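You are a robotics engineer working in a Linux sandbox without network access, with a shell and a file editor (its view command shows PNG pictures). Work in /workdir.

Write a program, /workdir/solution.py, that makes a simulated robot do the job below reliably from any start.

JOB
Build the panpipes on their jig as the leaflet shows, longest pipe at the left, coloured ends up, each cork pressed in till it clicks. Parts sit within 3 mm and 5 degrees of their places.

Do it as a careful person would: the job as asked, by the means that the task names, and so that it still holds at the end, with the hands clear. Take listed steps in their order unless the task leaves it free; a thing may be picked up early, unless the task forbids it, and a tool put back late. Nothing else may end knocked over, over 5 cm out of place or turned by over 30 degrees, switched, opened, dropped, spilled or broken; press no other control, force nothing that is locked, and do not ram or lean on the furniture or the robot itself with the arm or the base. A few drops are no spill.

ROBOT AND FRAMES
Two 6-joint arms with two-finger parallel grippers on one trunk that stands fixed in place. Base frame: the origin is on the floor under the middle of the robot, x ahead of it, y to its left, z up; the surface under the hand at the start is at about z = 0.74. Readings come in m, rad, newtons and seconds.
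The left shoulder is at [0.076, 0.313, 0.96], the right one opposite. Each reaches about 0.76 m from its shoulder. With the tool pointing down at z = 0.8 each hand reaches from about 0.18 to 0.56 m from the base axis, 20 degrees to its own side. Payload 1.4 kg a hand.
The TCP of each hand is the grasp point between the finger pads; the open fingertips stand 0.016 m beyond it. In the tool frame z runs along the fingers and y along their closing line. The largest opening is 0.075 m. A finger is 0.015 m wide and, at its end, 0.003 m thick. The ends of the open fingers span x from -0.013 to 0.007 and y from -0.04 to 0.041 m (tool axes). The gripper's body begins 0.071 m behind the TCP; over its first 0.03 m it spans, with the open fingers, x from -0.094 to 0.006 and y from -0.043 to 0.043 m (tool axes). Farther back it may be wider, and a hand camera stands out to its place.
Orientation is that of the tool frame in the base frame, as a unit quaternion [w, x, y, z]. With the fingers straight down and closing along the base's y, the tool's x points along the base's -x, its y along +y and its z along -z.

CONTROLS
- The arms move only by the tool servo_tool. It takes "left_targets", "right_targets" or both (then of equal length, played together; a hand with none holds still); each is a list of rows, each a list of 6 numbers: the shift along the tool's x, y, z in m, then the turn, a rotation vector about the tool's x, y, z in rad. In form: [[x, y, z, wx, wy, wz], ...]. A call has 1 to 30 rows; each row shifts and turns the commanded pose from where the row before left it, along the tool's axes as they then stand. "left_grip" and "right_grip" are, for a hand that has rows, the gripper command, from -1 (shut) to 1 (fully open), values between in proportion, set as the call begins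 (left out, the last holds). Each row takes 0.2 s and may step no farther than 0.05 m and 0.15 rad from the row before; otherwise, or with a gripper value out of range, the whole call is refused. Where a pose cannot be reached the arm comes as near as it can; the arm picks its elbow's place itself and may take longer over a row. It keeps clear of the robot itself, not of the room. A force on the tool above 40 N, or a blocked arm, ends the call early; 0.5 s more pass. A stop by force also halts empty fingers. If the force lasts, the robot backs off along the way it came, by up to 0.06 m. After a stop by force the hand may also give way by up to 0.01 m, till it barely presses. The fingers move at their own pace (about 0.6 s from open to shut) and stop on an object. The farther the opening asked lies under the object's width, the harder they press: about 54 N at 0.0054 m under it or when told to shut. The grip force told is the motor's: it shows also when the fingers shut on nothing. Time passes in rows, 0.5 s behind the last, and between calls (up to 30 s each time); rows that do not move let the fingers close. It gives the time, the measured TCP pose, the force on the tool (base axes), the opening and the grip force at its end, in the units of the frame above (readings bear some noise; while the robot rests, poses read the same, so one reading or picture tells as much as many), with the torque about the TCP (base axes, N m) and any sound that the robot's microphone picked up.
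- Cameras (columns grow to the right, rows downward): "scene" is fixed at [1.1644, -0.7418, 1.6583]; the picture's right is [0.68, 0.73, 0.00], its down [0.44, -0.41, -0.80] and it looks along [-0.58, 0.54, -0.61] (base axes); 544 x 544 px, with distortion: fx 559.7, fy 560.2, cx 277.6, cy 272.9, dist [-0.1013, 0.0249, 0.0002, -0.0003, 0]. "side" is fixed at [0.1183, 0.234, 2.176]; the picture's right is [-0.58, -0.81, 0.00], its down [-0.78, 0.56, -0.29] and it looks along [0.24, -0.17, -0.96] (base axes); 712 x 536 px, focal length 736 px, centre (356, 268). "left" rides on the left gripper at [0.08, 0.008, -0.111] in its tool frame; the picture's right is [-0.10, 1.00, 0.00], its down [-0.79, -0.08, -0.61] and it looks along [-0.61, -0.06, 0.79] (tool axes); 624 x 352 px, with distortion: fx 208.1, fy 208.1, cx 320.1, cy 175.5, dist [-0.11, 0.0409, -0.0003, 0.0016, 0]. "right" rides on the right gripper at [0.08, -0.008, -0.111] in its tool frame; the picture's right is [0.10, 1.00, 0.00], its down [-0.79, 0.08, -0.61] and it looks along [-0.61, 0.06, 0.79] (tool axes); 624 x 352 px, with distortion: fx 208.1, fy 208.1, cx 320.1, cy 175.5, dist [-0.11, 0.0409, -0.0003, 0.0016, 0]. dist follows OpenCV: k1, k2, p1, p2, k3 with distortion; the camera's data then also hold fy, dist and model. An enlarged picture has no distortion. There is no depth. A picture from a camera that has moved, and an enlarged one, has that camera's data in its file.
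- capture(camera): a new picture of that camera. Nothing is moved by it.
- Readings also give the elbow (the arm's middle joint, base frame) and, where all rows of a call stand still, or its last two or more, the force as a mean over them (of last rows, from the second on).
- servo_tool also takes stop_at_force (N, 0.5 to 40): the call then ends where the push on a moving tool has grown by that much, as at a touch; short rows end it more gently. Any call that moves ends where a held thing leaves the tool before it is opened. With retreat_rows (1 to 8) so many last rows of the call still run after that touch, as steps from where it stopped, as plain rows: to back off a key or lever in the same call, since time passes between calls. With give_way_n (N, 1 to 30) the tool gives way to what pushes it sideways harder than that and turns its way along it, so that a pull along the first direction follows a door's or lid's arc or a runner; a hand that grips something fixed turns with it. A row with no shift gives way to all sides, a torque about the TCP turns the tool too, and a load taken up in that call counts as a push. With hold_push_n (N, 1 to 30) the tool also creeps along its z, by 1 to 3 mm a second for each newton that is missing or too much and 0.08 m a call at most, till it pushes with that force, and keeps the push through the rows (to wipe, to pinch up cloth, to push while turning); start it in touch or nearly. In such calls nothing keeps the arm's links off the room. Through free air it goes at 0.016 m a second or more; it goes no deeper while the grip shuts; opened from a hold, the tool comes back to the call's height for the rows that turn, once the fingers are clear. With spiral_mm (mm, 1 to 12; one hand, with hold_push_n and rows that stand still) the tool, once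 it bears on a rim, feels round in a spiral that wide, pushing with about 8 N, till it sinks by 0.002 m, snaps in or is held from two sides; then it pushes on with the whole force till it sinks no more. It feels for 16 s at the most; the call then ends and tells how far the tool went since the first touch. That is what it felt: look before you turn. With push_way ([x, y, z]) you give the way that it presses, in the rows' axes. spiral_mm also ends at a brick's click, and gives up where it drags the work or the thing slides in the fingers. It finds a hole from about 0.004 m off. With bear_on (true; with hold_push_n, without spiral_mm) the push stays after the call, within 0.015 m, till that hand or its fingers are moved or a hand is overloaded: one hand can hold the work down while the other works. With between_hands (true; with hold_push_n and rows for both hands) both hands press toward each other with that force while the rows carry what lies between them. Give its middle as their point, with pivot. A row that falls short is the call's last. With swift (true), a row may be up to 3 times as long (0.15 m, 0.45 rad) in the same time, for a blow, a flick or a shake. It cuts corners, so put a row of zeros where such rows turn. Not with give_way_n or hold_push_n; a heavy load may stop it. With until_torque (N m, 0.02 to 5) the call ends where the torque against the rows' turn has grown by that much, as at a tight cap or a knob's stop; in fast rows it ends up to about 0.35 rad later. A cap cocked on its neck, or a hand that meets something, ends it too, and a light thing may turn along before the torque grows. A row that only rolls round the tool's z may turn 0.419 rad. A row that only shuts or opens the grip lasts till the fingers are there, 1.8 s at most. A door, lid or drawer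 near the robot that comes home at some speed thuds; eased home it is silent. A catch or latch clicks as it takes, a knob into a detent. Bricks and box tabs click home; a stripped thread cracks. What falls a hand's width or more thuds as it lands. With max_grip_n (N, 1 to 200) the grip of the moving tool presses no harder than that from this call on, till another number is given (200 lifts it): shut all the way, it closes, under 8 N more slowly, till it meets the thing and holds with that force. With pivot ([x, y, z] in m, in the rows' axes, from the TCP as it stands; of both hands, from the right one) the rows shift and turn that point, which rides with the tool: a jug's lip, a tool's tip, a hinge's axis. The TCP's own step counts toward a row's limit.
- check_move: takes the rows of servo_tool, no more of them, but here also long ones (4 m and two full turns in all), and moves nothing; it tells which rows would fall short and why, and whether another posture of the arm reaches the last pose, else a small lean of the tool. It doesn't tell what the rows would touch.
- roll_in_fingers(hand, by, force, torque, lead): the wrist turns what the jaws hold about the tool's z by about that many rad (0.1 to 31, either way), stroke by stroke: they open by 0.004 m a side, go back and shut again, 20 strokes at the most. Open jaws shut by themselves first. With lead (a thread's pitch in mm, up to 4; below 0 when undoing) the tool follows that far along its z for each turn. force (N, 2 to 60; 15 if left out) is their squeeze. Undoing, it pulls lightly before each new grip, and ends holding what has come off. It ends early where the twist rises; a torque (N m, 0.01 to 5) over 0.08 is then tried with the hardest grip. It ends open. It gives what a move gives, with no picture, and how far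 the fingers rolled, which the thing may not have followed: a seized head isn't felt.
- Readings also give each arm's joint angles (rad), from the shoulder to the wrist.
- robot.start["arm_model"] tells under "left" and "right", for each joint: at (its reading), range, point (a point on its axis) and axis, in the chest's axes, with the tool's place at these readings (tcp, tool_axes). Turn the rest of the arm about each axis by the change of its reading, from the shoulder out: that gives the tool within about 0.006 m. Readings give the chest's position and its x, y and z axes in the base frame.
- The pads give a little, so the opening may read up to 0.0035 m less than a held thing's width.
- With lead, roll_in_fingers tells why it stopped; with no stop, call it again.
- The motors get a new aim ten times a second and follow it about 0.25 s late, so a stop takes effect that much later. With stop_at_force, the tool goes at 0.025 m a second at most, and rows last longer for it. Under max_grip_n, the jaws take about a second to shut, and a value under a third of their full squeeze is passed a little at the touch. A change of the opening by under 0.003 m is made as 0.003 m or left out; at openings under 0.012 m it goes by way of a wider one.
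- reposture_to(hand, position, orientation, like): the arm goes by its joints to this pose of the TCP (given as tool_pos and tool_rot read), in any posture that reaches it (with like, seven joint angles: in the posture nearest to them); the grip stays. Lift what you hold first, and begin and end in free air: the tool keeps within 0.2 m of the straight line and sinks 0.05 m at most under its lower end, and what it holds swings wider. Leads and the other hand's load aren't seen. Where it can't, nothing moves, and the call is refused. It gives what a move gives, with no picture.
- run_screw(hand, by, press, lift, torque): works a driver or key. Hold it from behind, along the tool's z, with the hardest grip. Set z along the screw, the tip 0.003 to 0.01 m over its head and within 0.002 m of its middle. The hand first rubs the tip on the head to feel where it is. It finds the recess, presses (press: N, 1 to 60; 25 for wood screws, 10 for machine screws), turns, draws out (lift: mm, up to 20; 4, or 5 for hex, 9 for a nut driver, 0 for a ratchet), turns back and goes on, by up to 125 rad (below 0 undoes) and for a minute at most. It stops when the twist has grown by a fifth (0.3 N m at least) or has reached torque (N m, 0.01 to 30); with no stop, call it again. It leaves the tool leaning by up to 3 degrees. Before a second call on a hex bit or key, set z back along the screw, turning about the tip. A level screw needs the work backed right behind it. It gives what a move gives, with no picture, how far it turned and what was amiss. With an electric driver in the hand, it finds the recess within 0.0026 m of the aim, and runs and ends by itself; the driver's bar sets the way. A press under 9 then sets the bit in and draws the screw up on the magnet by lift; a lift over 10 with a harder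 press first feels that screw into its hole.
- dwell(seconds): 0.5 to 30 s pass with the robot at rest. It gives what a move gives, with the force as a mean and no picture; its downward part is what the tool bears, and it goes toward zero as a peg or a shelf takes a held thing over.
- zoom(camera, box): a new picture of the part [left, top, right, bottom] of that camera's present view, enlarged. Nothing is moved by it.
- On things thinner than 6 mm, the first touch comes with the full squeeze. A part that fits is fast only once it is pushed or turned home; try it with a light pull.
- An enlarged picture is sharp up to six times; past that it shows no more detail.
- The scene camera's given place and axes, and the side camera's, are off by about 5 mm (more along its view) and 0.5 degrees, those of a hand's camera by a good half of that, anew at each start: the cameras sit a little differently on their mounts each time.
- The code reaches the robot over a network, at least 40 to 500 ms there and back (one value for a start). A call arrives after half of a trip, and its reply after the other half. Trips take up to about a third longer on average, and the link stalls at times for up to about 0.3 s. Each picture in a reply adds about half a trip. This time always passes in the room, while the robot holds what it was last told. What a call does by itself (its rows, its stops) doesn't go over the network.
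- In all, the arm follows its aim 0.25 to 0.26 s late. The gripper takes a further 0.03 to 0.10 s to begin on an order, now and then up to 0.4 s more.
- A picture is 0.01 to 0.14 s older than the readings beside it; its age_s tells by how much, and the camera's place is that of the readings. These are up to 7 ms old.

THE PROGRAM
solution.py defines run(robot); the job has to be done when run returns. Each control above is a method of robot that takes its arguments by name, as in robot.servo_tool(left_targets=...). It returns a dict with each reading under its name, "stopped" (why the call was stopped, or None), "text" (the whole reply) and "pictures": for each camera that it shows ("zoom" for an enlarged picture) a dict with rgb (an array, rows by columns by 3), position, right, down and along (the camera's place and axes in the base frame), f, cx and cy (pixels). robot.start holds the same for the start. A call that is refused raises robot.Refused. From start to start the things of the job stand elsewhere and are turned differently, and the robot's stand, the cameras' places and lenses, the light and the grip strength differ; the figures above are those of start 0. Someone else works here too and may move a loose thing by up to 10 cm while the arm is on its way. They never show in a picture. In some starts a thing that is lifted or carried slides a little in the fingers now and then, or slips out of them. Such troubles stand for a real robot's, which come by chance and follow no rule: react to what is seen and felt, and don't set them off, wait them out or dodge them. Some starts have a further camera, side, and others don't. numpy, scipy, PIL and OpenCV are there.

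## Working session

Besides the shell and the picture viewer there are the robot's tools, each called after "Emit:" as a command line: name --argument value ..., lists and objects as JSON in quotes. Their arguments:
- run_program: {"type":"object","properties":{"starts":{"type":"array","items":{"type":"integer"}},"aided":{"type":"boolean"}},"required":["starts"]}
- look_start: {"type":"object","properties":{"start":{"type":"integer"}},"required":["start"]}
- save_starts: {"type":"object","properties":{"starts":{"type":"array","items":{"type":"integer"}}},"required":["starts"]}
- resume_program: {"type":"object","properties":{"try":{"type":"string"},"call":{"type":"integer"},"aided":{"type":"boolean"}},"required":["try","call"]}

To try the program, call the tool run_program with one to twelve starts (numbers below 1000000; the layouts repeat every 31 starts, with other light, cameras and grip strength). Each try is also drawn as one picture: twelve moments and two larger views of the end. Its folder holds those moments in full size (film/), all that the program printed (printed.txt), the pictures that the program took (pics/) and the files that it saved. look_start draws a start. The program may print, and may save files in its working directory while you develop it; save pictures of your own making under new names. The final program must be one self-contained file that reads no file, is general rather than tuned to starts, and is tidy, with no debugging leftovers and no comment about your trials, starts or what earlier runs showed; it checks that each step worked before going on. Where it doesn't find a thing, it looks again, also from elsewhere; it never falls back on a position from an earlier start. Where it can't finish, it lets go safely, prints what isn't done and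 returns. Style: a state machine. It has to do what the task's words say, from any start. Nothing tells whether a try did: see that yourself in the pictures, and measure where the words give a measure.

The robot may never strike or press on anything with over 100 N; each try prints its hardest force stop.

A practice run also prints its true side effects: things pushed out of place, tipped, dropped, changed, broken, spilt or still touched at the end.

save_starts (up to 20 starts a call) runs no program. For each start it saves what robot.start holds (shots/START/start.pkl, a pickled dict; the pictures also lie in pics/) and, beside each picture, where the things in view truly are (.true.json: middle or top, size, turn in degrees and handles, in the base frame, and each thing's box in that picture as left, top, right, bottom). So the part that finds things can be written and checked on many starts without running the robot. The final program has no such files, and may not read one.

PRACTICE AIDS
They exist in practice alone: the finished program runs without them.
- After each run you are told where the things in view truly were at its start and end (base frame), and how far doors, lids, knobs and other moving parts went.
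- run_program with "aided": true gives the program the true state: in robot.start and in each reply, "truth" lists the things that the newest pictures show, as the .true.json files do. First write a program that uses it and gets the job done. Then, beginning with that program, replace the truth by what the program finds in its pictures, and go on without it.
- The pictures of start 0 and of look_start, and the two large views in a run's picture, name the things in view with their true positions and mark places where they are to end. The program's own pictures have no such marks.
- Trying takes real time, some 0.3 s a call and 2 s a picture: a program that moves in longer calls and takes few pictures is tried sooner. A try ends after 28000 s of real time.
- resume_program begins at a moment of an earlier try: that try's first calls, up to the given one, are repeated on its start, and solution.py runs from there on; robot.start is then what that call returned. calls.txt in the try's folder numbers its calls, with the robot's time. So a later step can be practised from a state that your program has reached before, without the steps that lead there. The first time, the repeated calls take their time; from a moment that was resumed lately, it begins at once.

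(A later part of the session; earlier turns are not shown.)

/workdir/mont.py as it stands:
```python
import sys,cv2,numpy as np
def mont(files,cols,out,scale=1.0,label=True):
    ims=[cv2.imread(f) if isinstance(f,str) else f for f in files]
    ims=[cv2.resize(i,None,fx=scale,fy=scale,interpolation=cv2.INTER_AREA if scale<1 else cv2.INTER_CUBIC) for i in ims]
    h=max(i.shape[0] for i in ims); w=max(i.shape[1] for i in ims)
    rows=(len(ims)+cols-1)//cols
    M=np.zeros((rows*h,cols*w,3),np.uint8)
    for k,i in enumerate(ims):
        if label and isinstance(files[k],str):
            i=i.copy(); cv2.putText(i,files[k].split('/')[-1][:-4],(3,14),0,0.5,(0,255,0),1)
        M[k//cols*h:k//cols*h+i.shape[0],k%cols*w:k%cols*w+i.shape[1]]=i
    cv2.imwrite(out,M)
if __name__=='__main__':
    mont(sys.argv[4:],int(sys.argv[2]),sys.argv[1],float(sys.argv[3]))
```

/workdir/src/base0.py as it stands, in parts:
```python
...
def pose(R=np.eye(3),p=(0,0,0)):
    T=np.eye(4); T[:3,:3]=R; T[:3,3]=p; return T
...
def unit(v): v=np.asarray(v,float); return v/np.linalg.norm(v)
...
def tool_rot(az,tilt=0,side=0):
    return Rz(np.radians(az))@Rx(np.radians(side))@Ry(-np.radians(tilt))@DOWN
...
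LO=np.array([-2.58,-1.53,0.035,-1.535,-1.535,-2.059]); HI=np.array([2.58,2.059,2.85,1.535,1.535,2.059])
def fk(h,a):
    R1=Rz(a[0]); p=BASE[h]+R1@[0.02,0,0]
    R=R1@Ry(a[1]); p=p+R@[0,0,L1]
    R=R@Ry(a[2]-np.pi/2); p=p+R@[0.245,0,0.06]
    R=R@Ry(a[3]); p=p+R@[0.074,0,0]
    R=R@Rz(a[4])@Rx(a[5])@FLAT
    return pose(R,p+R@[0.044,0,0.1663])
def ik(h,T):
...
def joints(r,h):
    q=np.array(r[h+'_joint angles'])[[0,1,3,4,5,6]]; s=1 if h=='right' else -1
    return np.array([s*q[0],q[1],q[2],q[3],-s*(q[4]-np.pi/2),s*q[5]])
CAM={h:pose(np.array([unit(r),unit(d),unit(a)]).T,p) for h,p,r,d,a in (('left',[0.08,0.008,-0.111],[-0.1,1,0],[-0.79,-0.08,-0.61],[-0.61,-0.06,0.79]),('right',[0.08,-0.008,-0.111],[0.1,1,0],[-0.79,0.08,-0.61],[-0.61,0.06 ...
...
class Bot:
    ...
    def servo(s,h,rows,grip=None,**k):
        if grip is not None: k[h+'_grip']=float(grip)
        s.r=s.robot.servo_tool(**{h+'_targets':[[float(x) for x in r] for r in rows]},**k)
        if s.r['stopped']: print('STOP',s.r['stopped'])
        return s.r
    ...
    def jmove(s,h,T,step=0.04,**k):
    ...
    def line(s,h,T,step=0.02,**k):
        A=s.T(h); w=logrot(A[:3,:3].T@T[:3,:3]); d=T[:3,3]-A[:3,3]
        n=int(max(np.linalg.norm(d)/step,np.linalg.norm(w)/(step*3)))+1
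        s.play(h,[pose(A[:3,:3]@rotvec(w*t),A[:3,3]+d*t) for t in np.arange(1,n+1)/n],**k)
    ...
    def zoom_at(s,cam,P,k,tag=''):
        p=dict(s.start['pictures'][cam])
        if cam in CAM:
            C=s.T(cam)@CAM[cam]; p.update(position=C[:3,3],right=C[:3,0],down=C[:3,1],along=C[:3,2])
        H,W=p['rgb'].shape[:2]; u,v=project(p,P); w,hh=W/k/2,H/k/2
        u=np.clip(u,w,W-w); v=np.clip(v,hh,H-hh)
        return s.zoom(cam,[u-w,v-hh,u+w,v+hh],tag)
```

View /workdir/v/a.png

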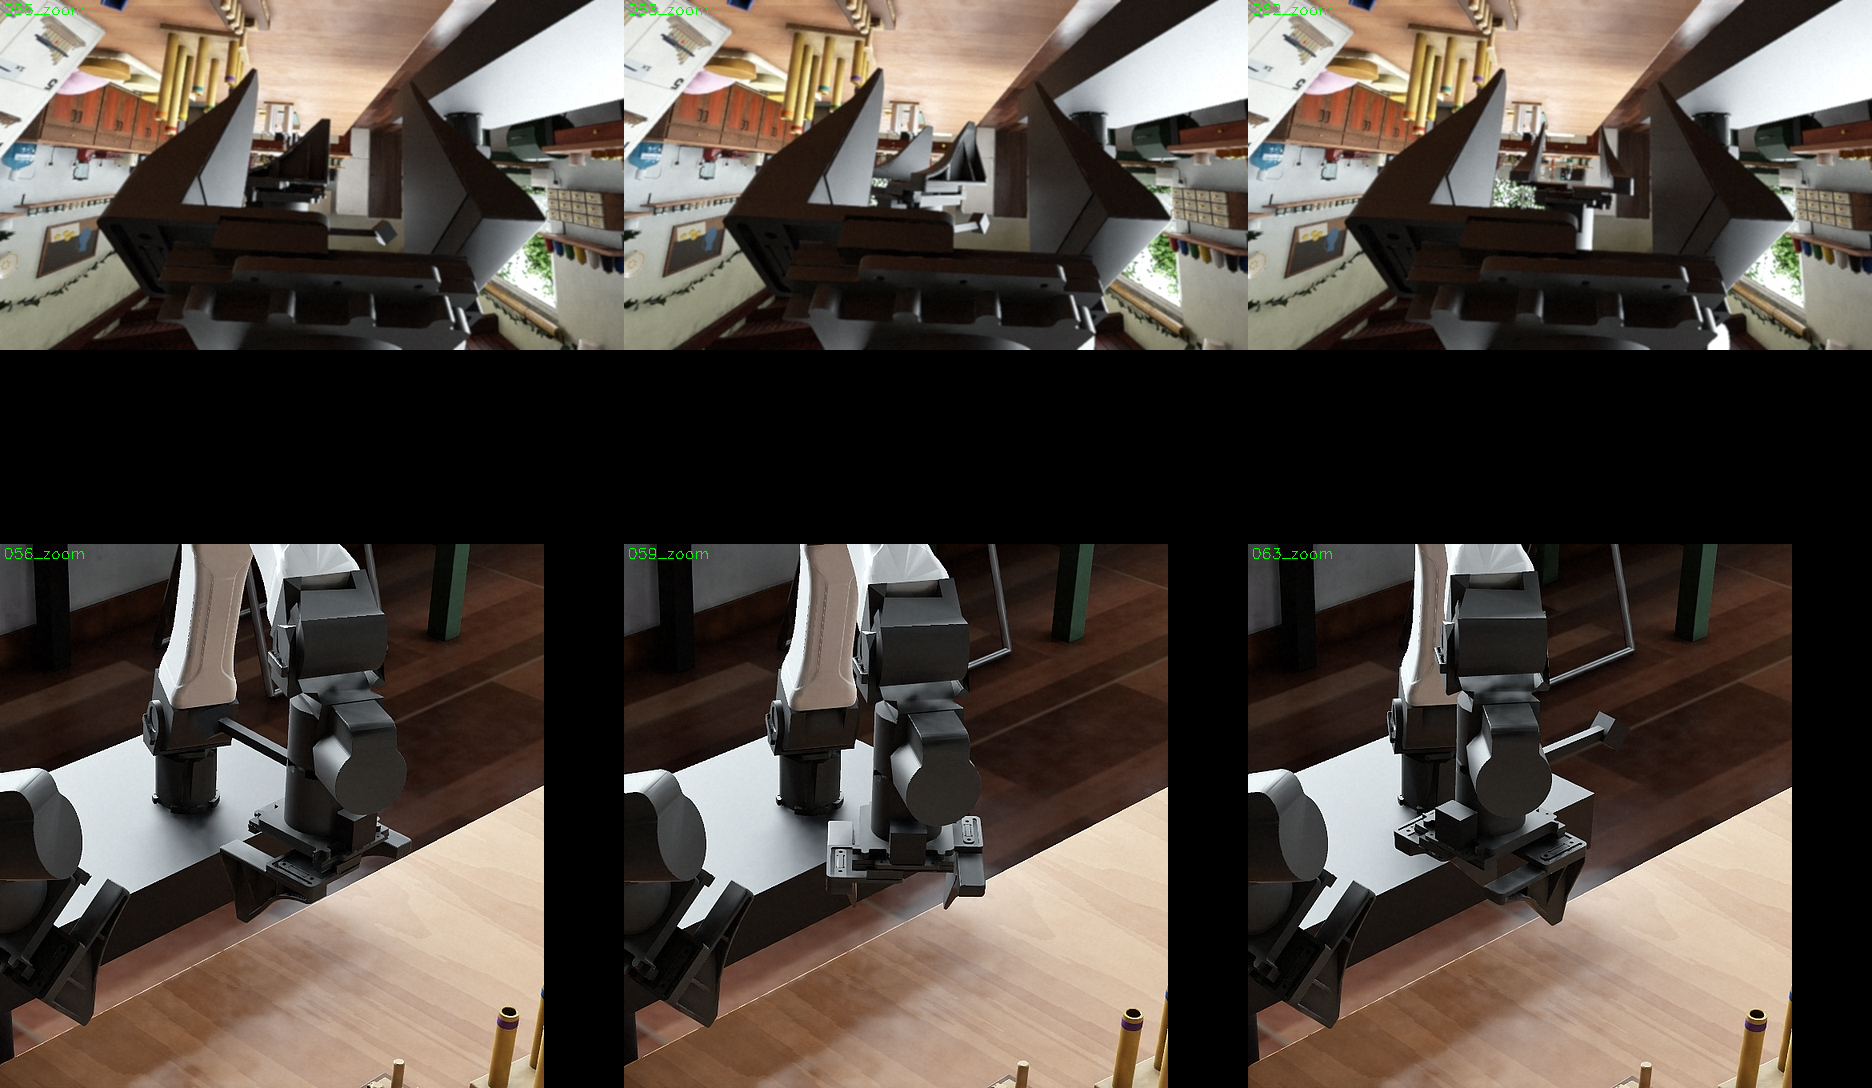

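View /workdir/v/b.png

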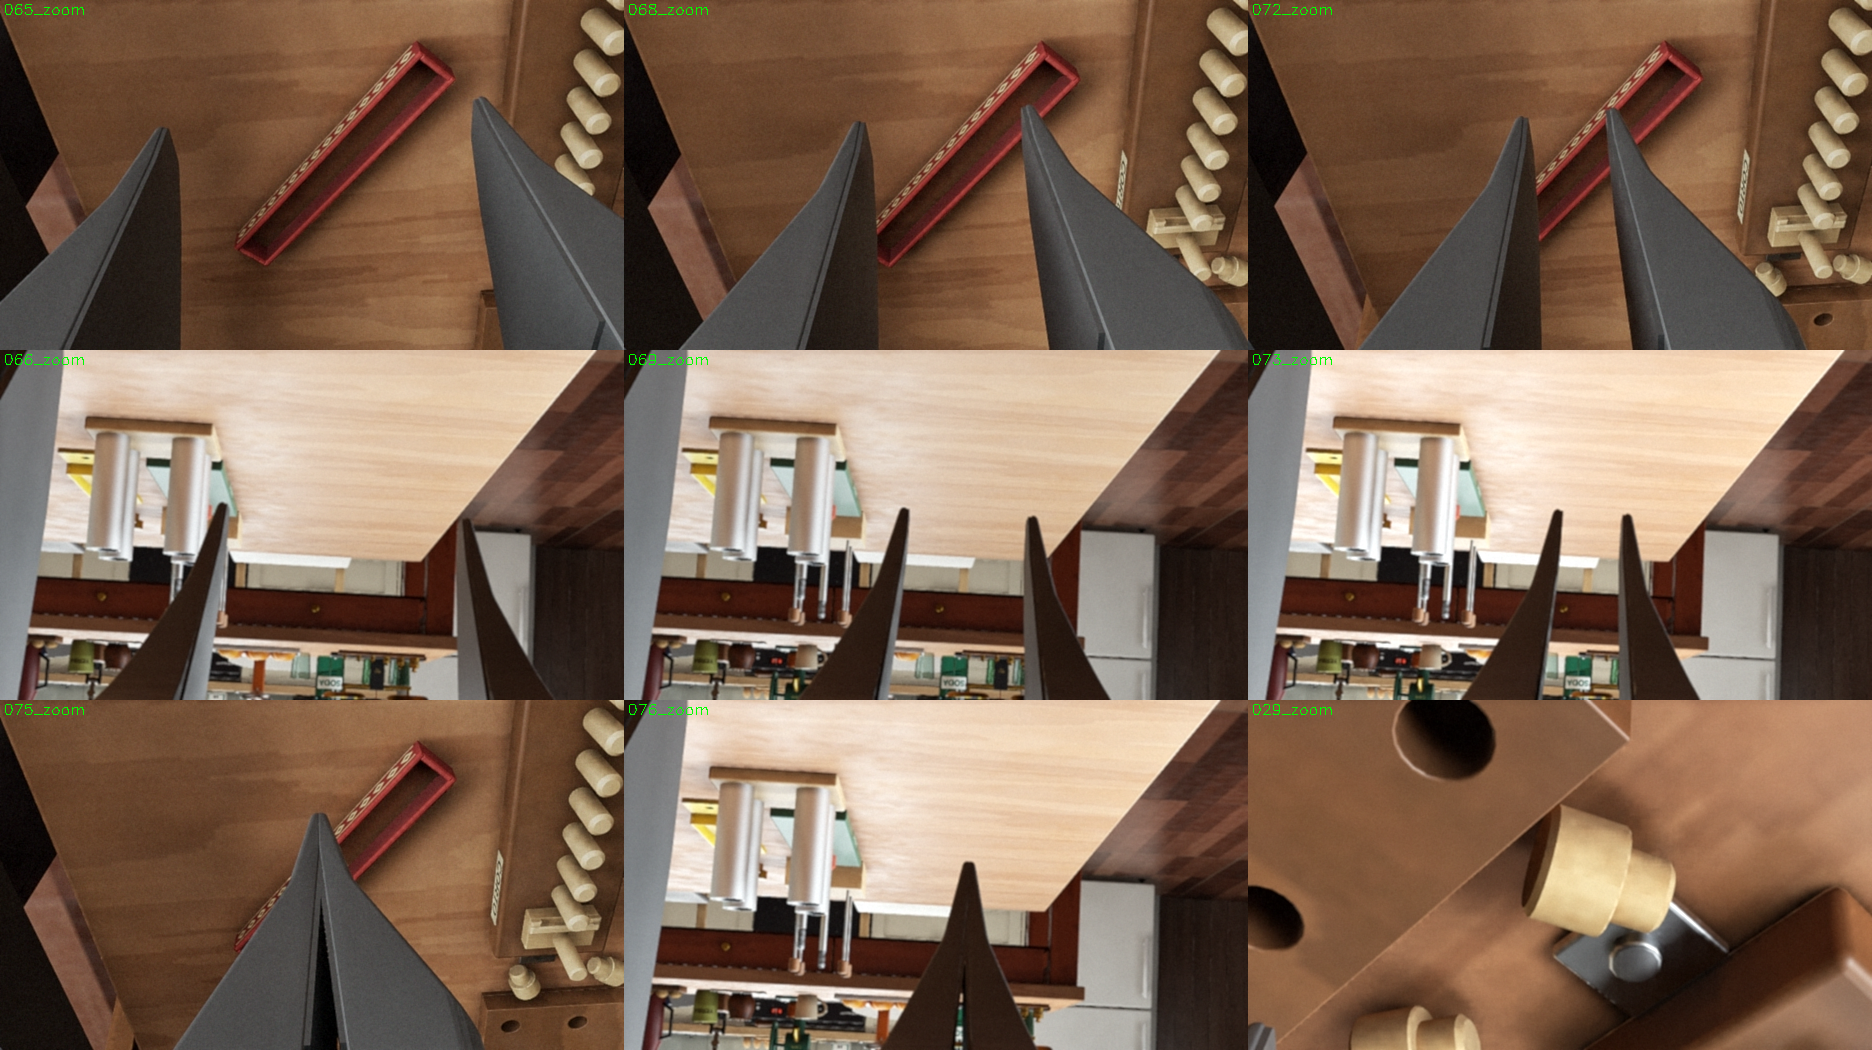

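```bash
cd /workdir; cat > exp.py <<'EOF'
def run(robot):
    b=Bot(robot)
    J=np.array([0.456,0.084,0.78])
    cam=b.start['pictures']['side']
    h='right'
    P=np.array([0.45,-0.25,1.0])
    v=unit(P-cam['position'])
    z=unit(np.array([1.,0,0])-v*v[0])
    for name,R in (('alongx',np.array([v,np.cross(z,v),z]).T),('alongy',np.array([np.cross(v,z),v,z]).T),('along-y',np.array([np.cross(-v,z),-v,z]).T)):
        T=pose(R,P)
        if ik(h,T) is None: print(name,'unreach'); continue
        b.jmove(h,T); b.line(h,T)
        for g in (1,-0.5):
            b.servo(h,[[0]*6]*4,grip=g)
            b.zoom_at('side',P-z*0.12,2.7,name)
            b.zoom_at('side',P-z*0.035,6,name)
    b.servo(h,[[0]*6]*4,grip=1)
    rng=np.random.default_rng(0)
    for h in ('right','left'):
        s=1 if h=='right' else -1
        b.jmove(h,pose(tool_rot(0,20),[0.35,-0.15*s,1.0]))
        n=0
        while n<36:
            R=tool_rot(rng.uniform(-90,90)+30*s,rng.uniform(-15,60),rng.uniform(-30,30)); C=pose(R,[0,0,0])@CAM[h]
            d=unit(C[:3,2]-rng.uniform(0.1,0.35)*C[:3,1]+rng.uniform(-.3,.3)*C[:3,0])
            dist=rng.uniform(0.2,0.36)
            T=pose(R,J-d*dist-C[:3,3]); a=ik(h,T)
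            if a is None or np.any(a<LO+0.08) or np.any(a>HI-0.08) or a[2]<0.45: continue
            pts=np.array([[0,0,0.016,1],[-0.094,0.08,-0.07,1],[-0.094,-0.08,-0.07,1],[0.09,0,-0.11,1],[-0.1,0,-0.17,1]])
            a0=joints(b.r,h); ok=True
            for t in np.linspace(0,1,10):
                Q=(pts@fk(h,a0+(a-a0)*t).T)[:,:3]
                if Q[:,2].min()<0.84 or Q[:,0].min()<0.22 or Q[:,0].max()>0.65 or np.any((Q[:,1]>0.2)&(Q[:,0]>0.42)&(Q[:,2]<0.96)) or np.abs(Q[:,1]).max()>0.33: ok=False
            if not ok: continue
            b.jmove(h,T); n+=1
            b.zoom_at(h,J,dist*7.5,'jig')
        b.jmove(h,pose(tool_rot(0,20),[0.35,-0.15*s,1.0]))
        b.jmove(h,pose(tool_rot(0,0),[0.25,-0.45*s,1.0]))
EOF
cat src/base0.py exp.py > solution.py
```

```text
(no output)
```

Emit:
run_program --starts '[0,31,62]'

```text
start 0: the simulator could not run this start; take another

start 31: the program ran to its end; ended at 244 s after 159 calls; force stops 0; side effects: none; picture: runs/007_start31/film.png
truly, at the start (base frame, m): plain band middle [0.327, 0.029, 0.748], turned 47.0 degrees; strap band middle [0.598, 0.108, 0.748], turned -131.0 degrees; cane pipe middle [0.612, 0.31, 0.838], turned -98.0 degrees; cane pipe middle [0.605, 0.259, 0.829], turned -98.0 degrees; cane pipe middle [0.619, 0.362, 0.821], turned -98.0 degrees; cane pipe middle [0.568, 0.369, 0.81], turned -98.0 degrees; cane pipe middle [0.554, 0.266, 0.804], turned -98.0 degrees; cane pipe middle [0.509, 0.324, 0.797], turned -98.0 degrees; cane pipe middle [0.502, 0.273, 0.792], turned -98.0 degrees; cane pipe middle [0.516, 0.376, 0.788], turned -98.0 degrees; tuning cork middle [0.45, -0.076, 0.749], turned 116.0 degrees; tuning cork middle [0.443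, -0.16, 0.76], turned -90.0 degrees; tuning cork middle [0.439, -0.251, 0.749], turned 9.0 degrees; tuning cork middle [0.504, -0.071, 0.749], turned 151.0 degrees; tuning cork middle [0.477, -0.263, 0.749], turned 122.0 degrees; tuning cork middle [0.635, -0.143, 0.749], turned -48.0 degrees
truly, at the end (base frame, m): plain band middle [0.327, 0.029, 0.748], turned 47.0 degrees; strap band middle [0.598, 0.108, 0.748], turned -131.0 degrees; cane pipe middle [0.612, 0.31, 0.838], turned -98.0 degrees; cane pipe middle [0.605, 0.259, 0.829], turned -98.0 degrees; cane pipe middle [0.619, 0.362, 0.821], turned -98.0 degrees; cane pipe middle [0.568, 0.369, 0.81], turned -98.0 degrees; cane pipe middle [0.554, 0.266, 0.804], turned -98.0 degrees; cane pipe middle [0.509, 0.324, 0.797], turned -98.0 degrees; cane pipe middle [0.502, 0.273, 0.792], turned -98.0 degrees; cane pipe middle [0.516, 0.376, 0.788], turned -98.0 degrees; tuning cork middle [0.45, -0.076, 0.749], turned 116.0 degrees; tuning cork middle [0.443, -0.16, 0.76], turned -90.0 degrees; tuning cork middle [0.439, -0.251, 0.749], turned 9.0 degrees; tuning cork middle [0.504, -0.071, 0.749], turned 151.0 degrees; tuning cork middle [0.477, -0.263, 0.749], turned 122.0 degrees; tuning cork middle [0.635, -0.143, 0.749], turned -48.0 degrees
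alongy unreach
along-y unreach

start 62: the simulator could not run this start; take another
```

```bash
cd /workdir; ls runs; P=runs/007_start31/pics; ls $P/*zoom.png | wc -l; F=($P/*zoom.png); python3 mont.py v/a.png 2 1 ${F[@]:0:4}; python3 mont.py v/b.png 5 0.6 ${F[@]:4:20}
```

```text
003_start0
004_start5
005_start0
006_start0
007_start0
007_start31
007_start62
76
```

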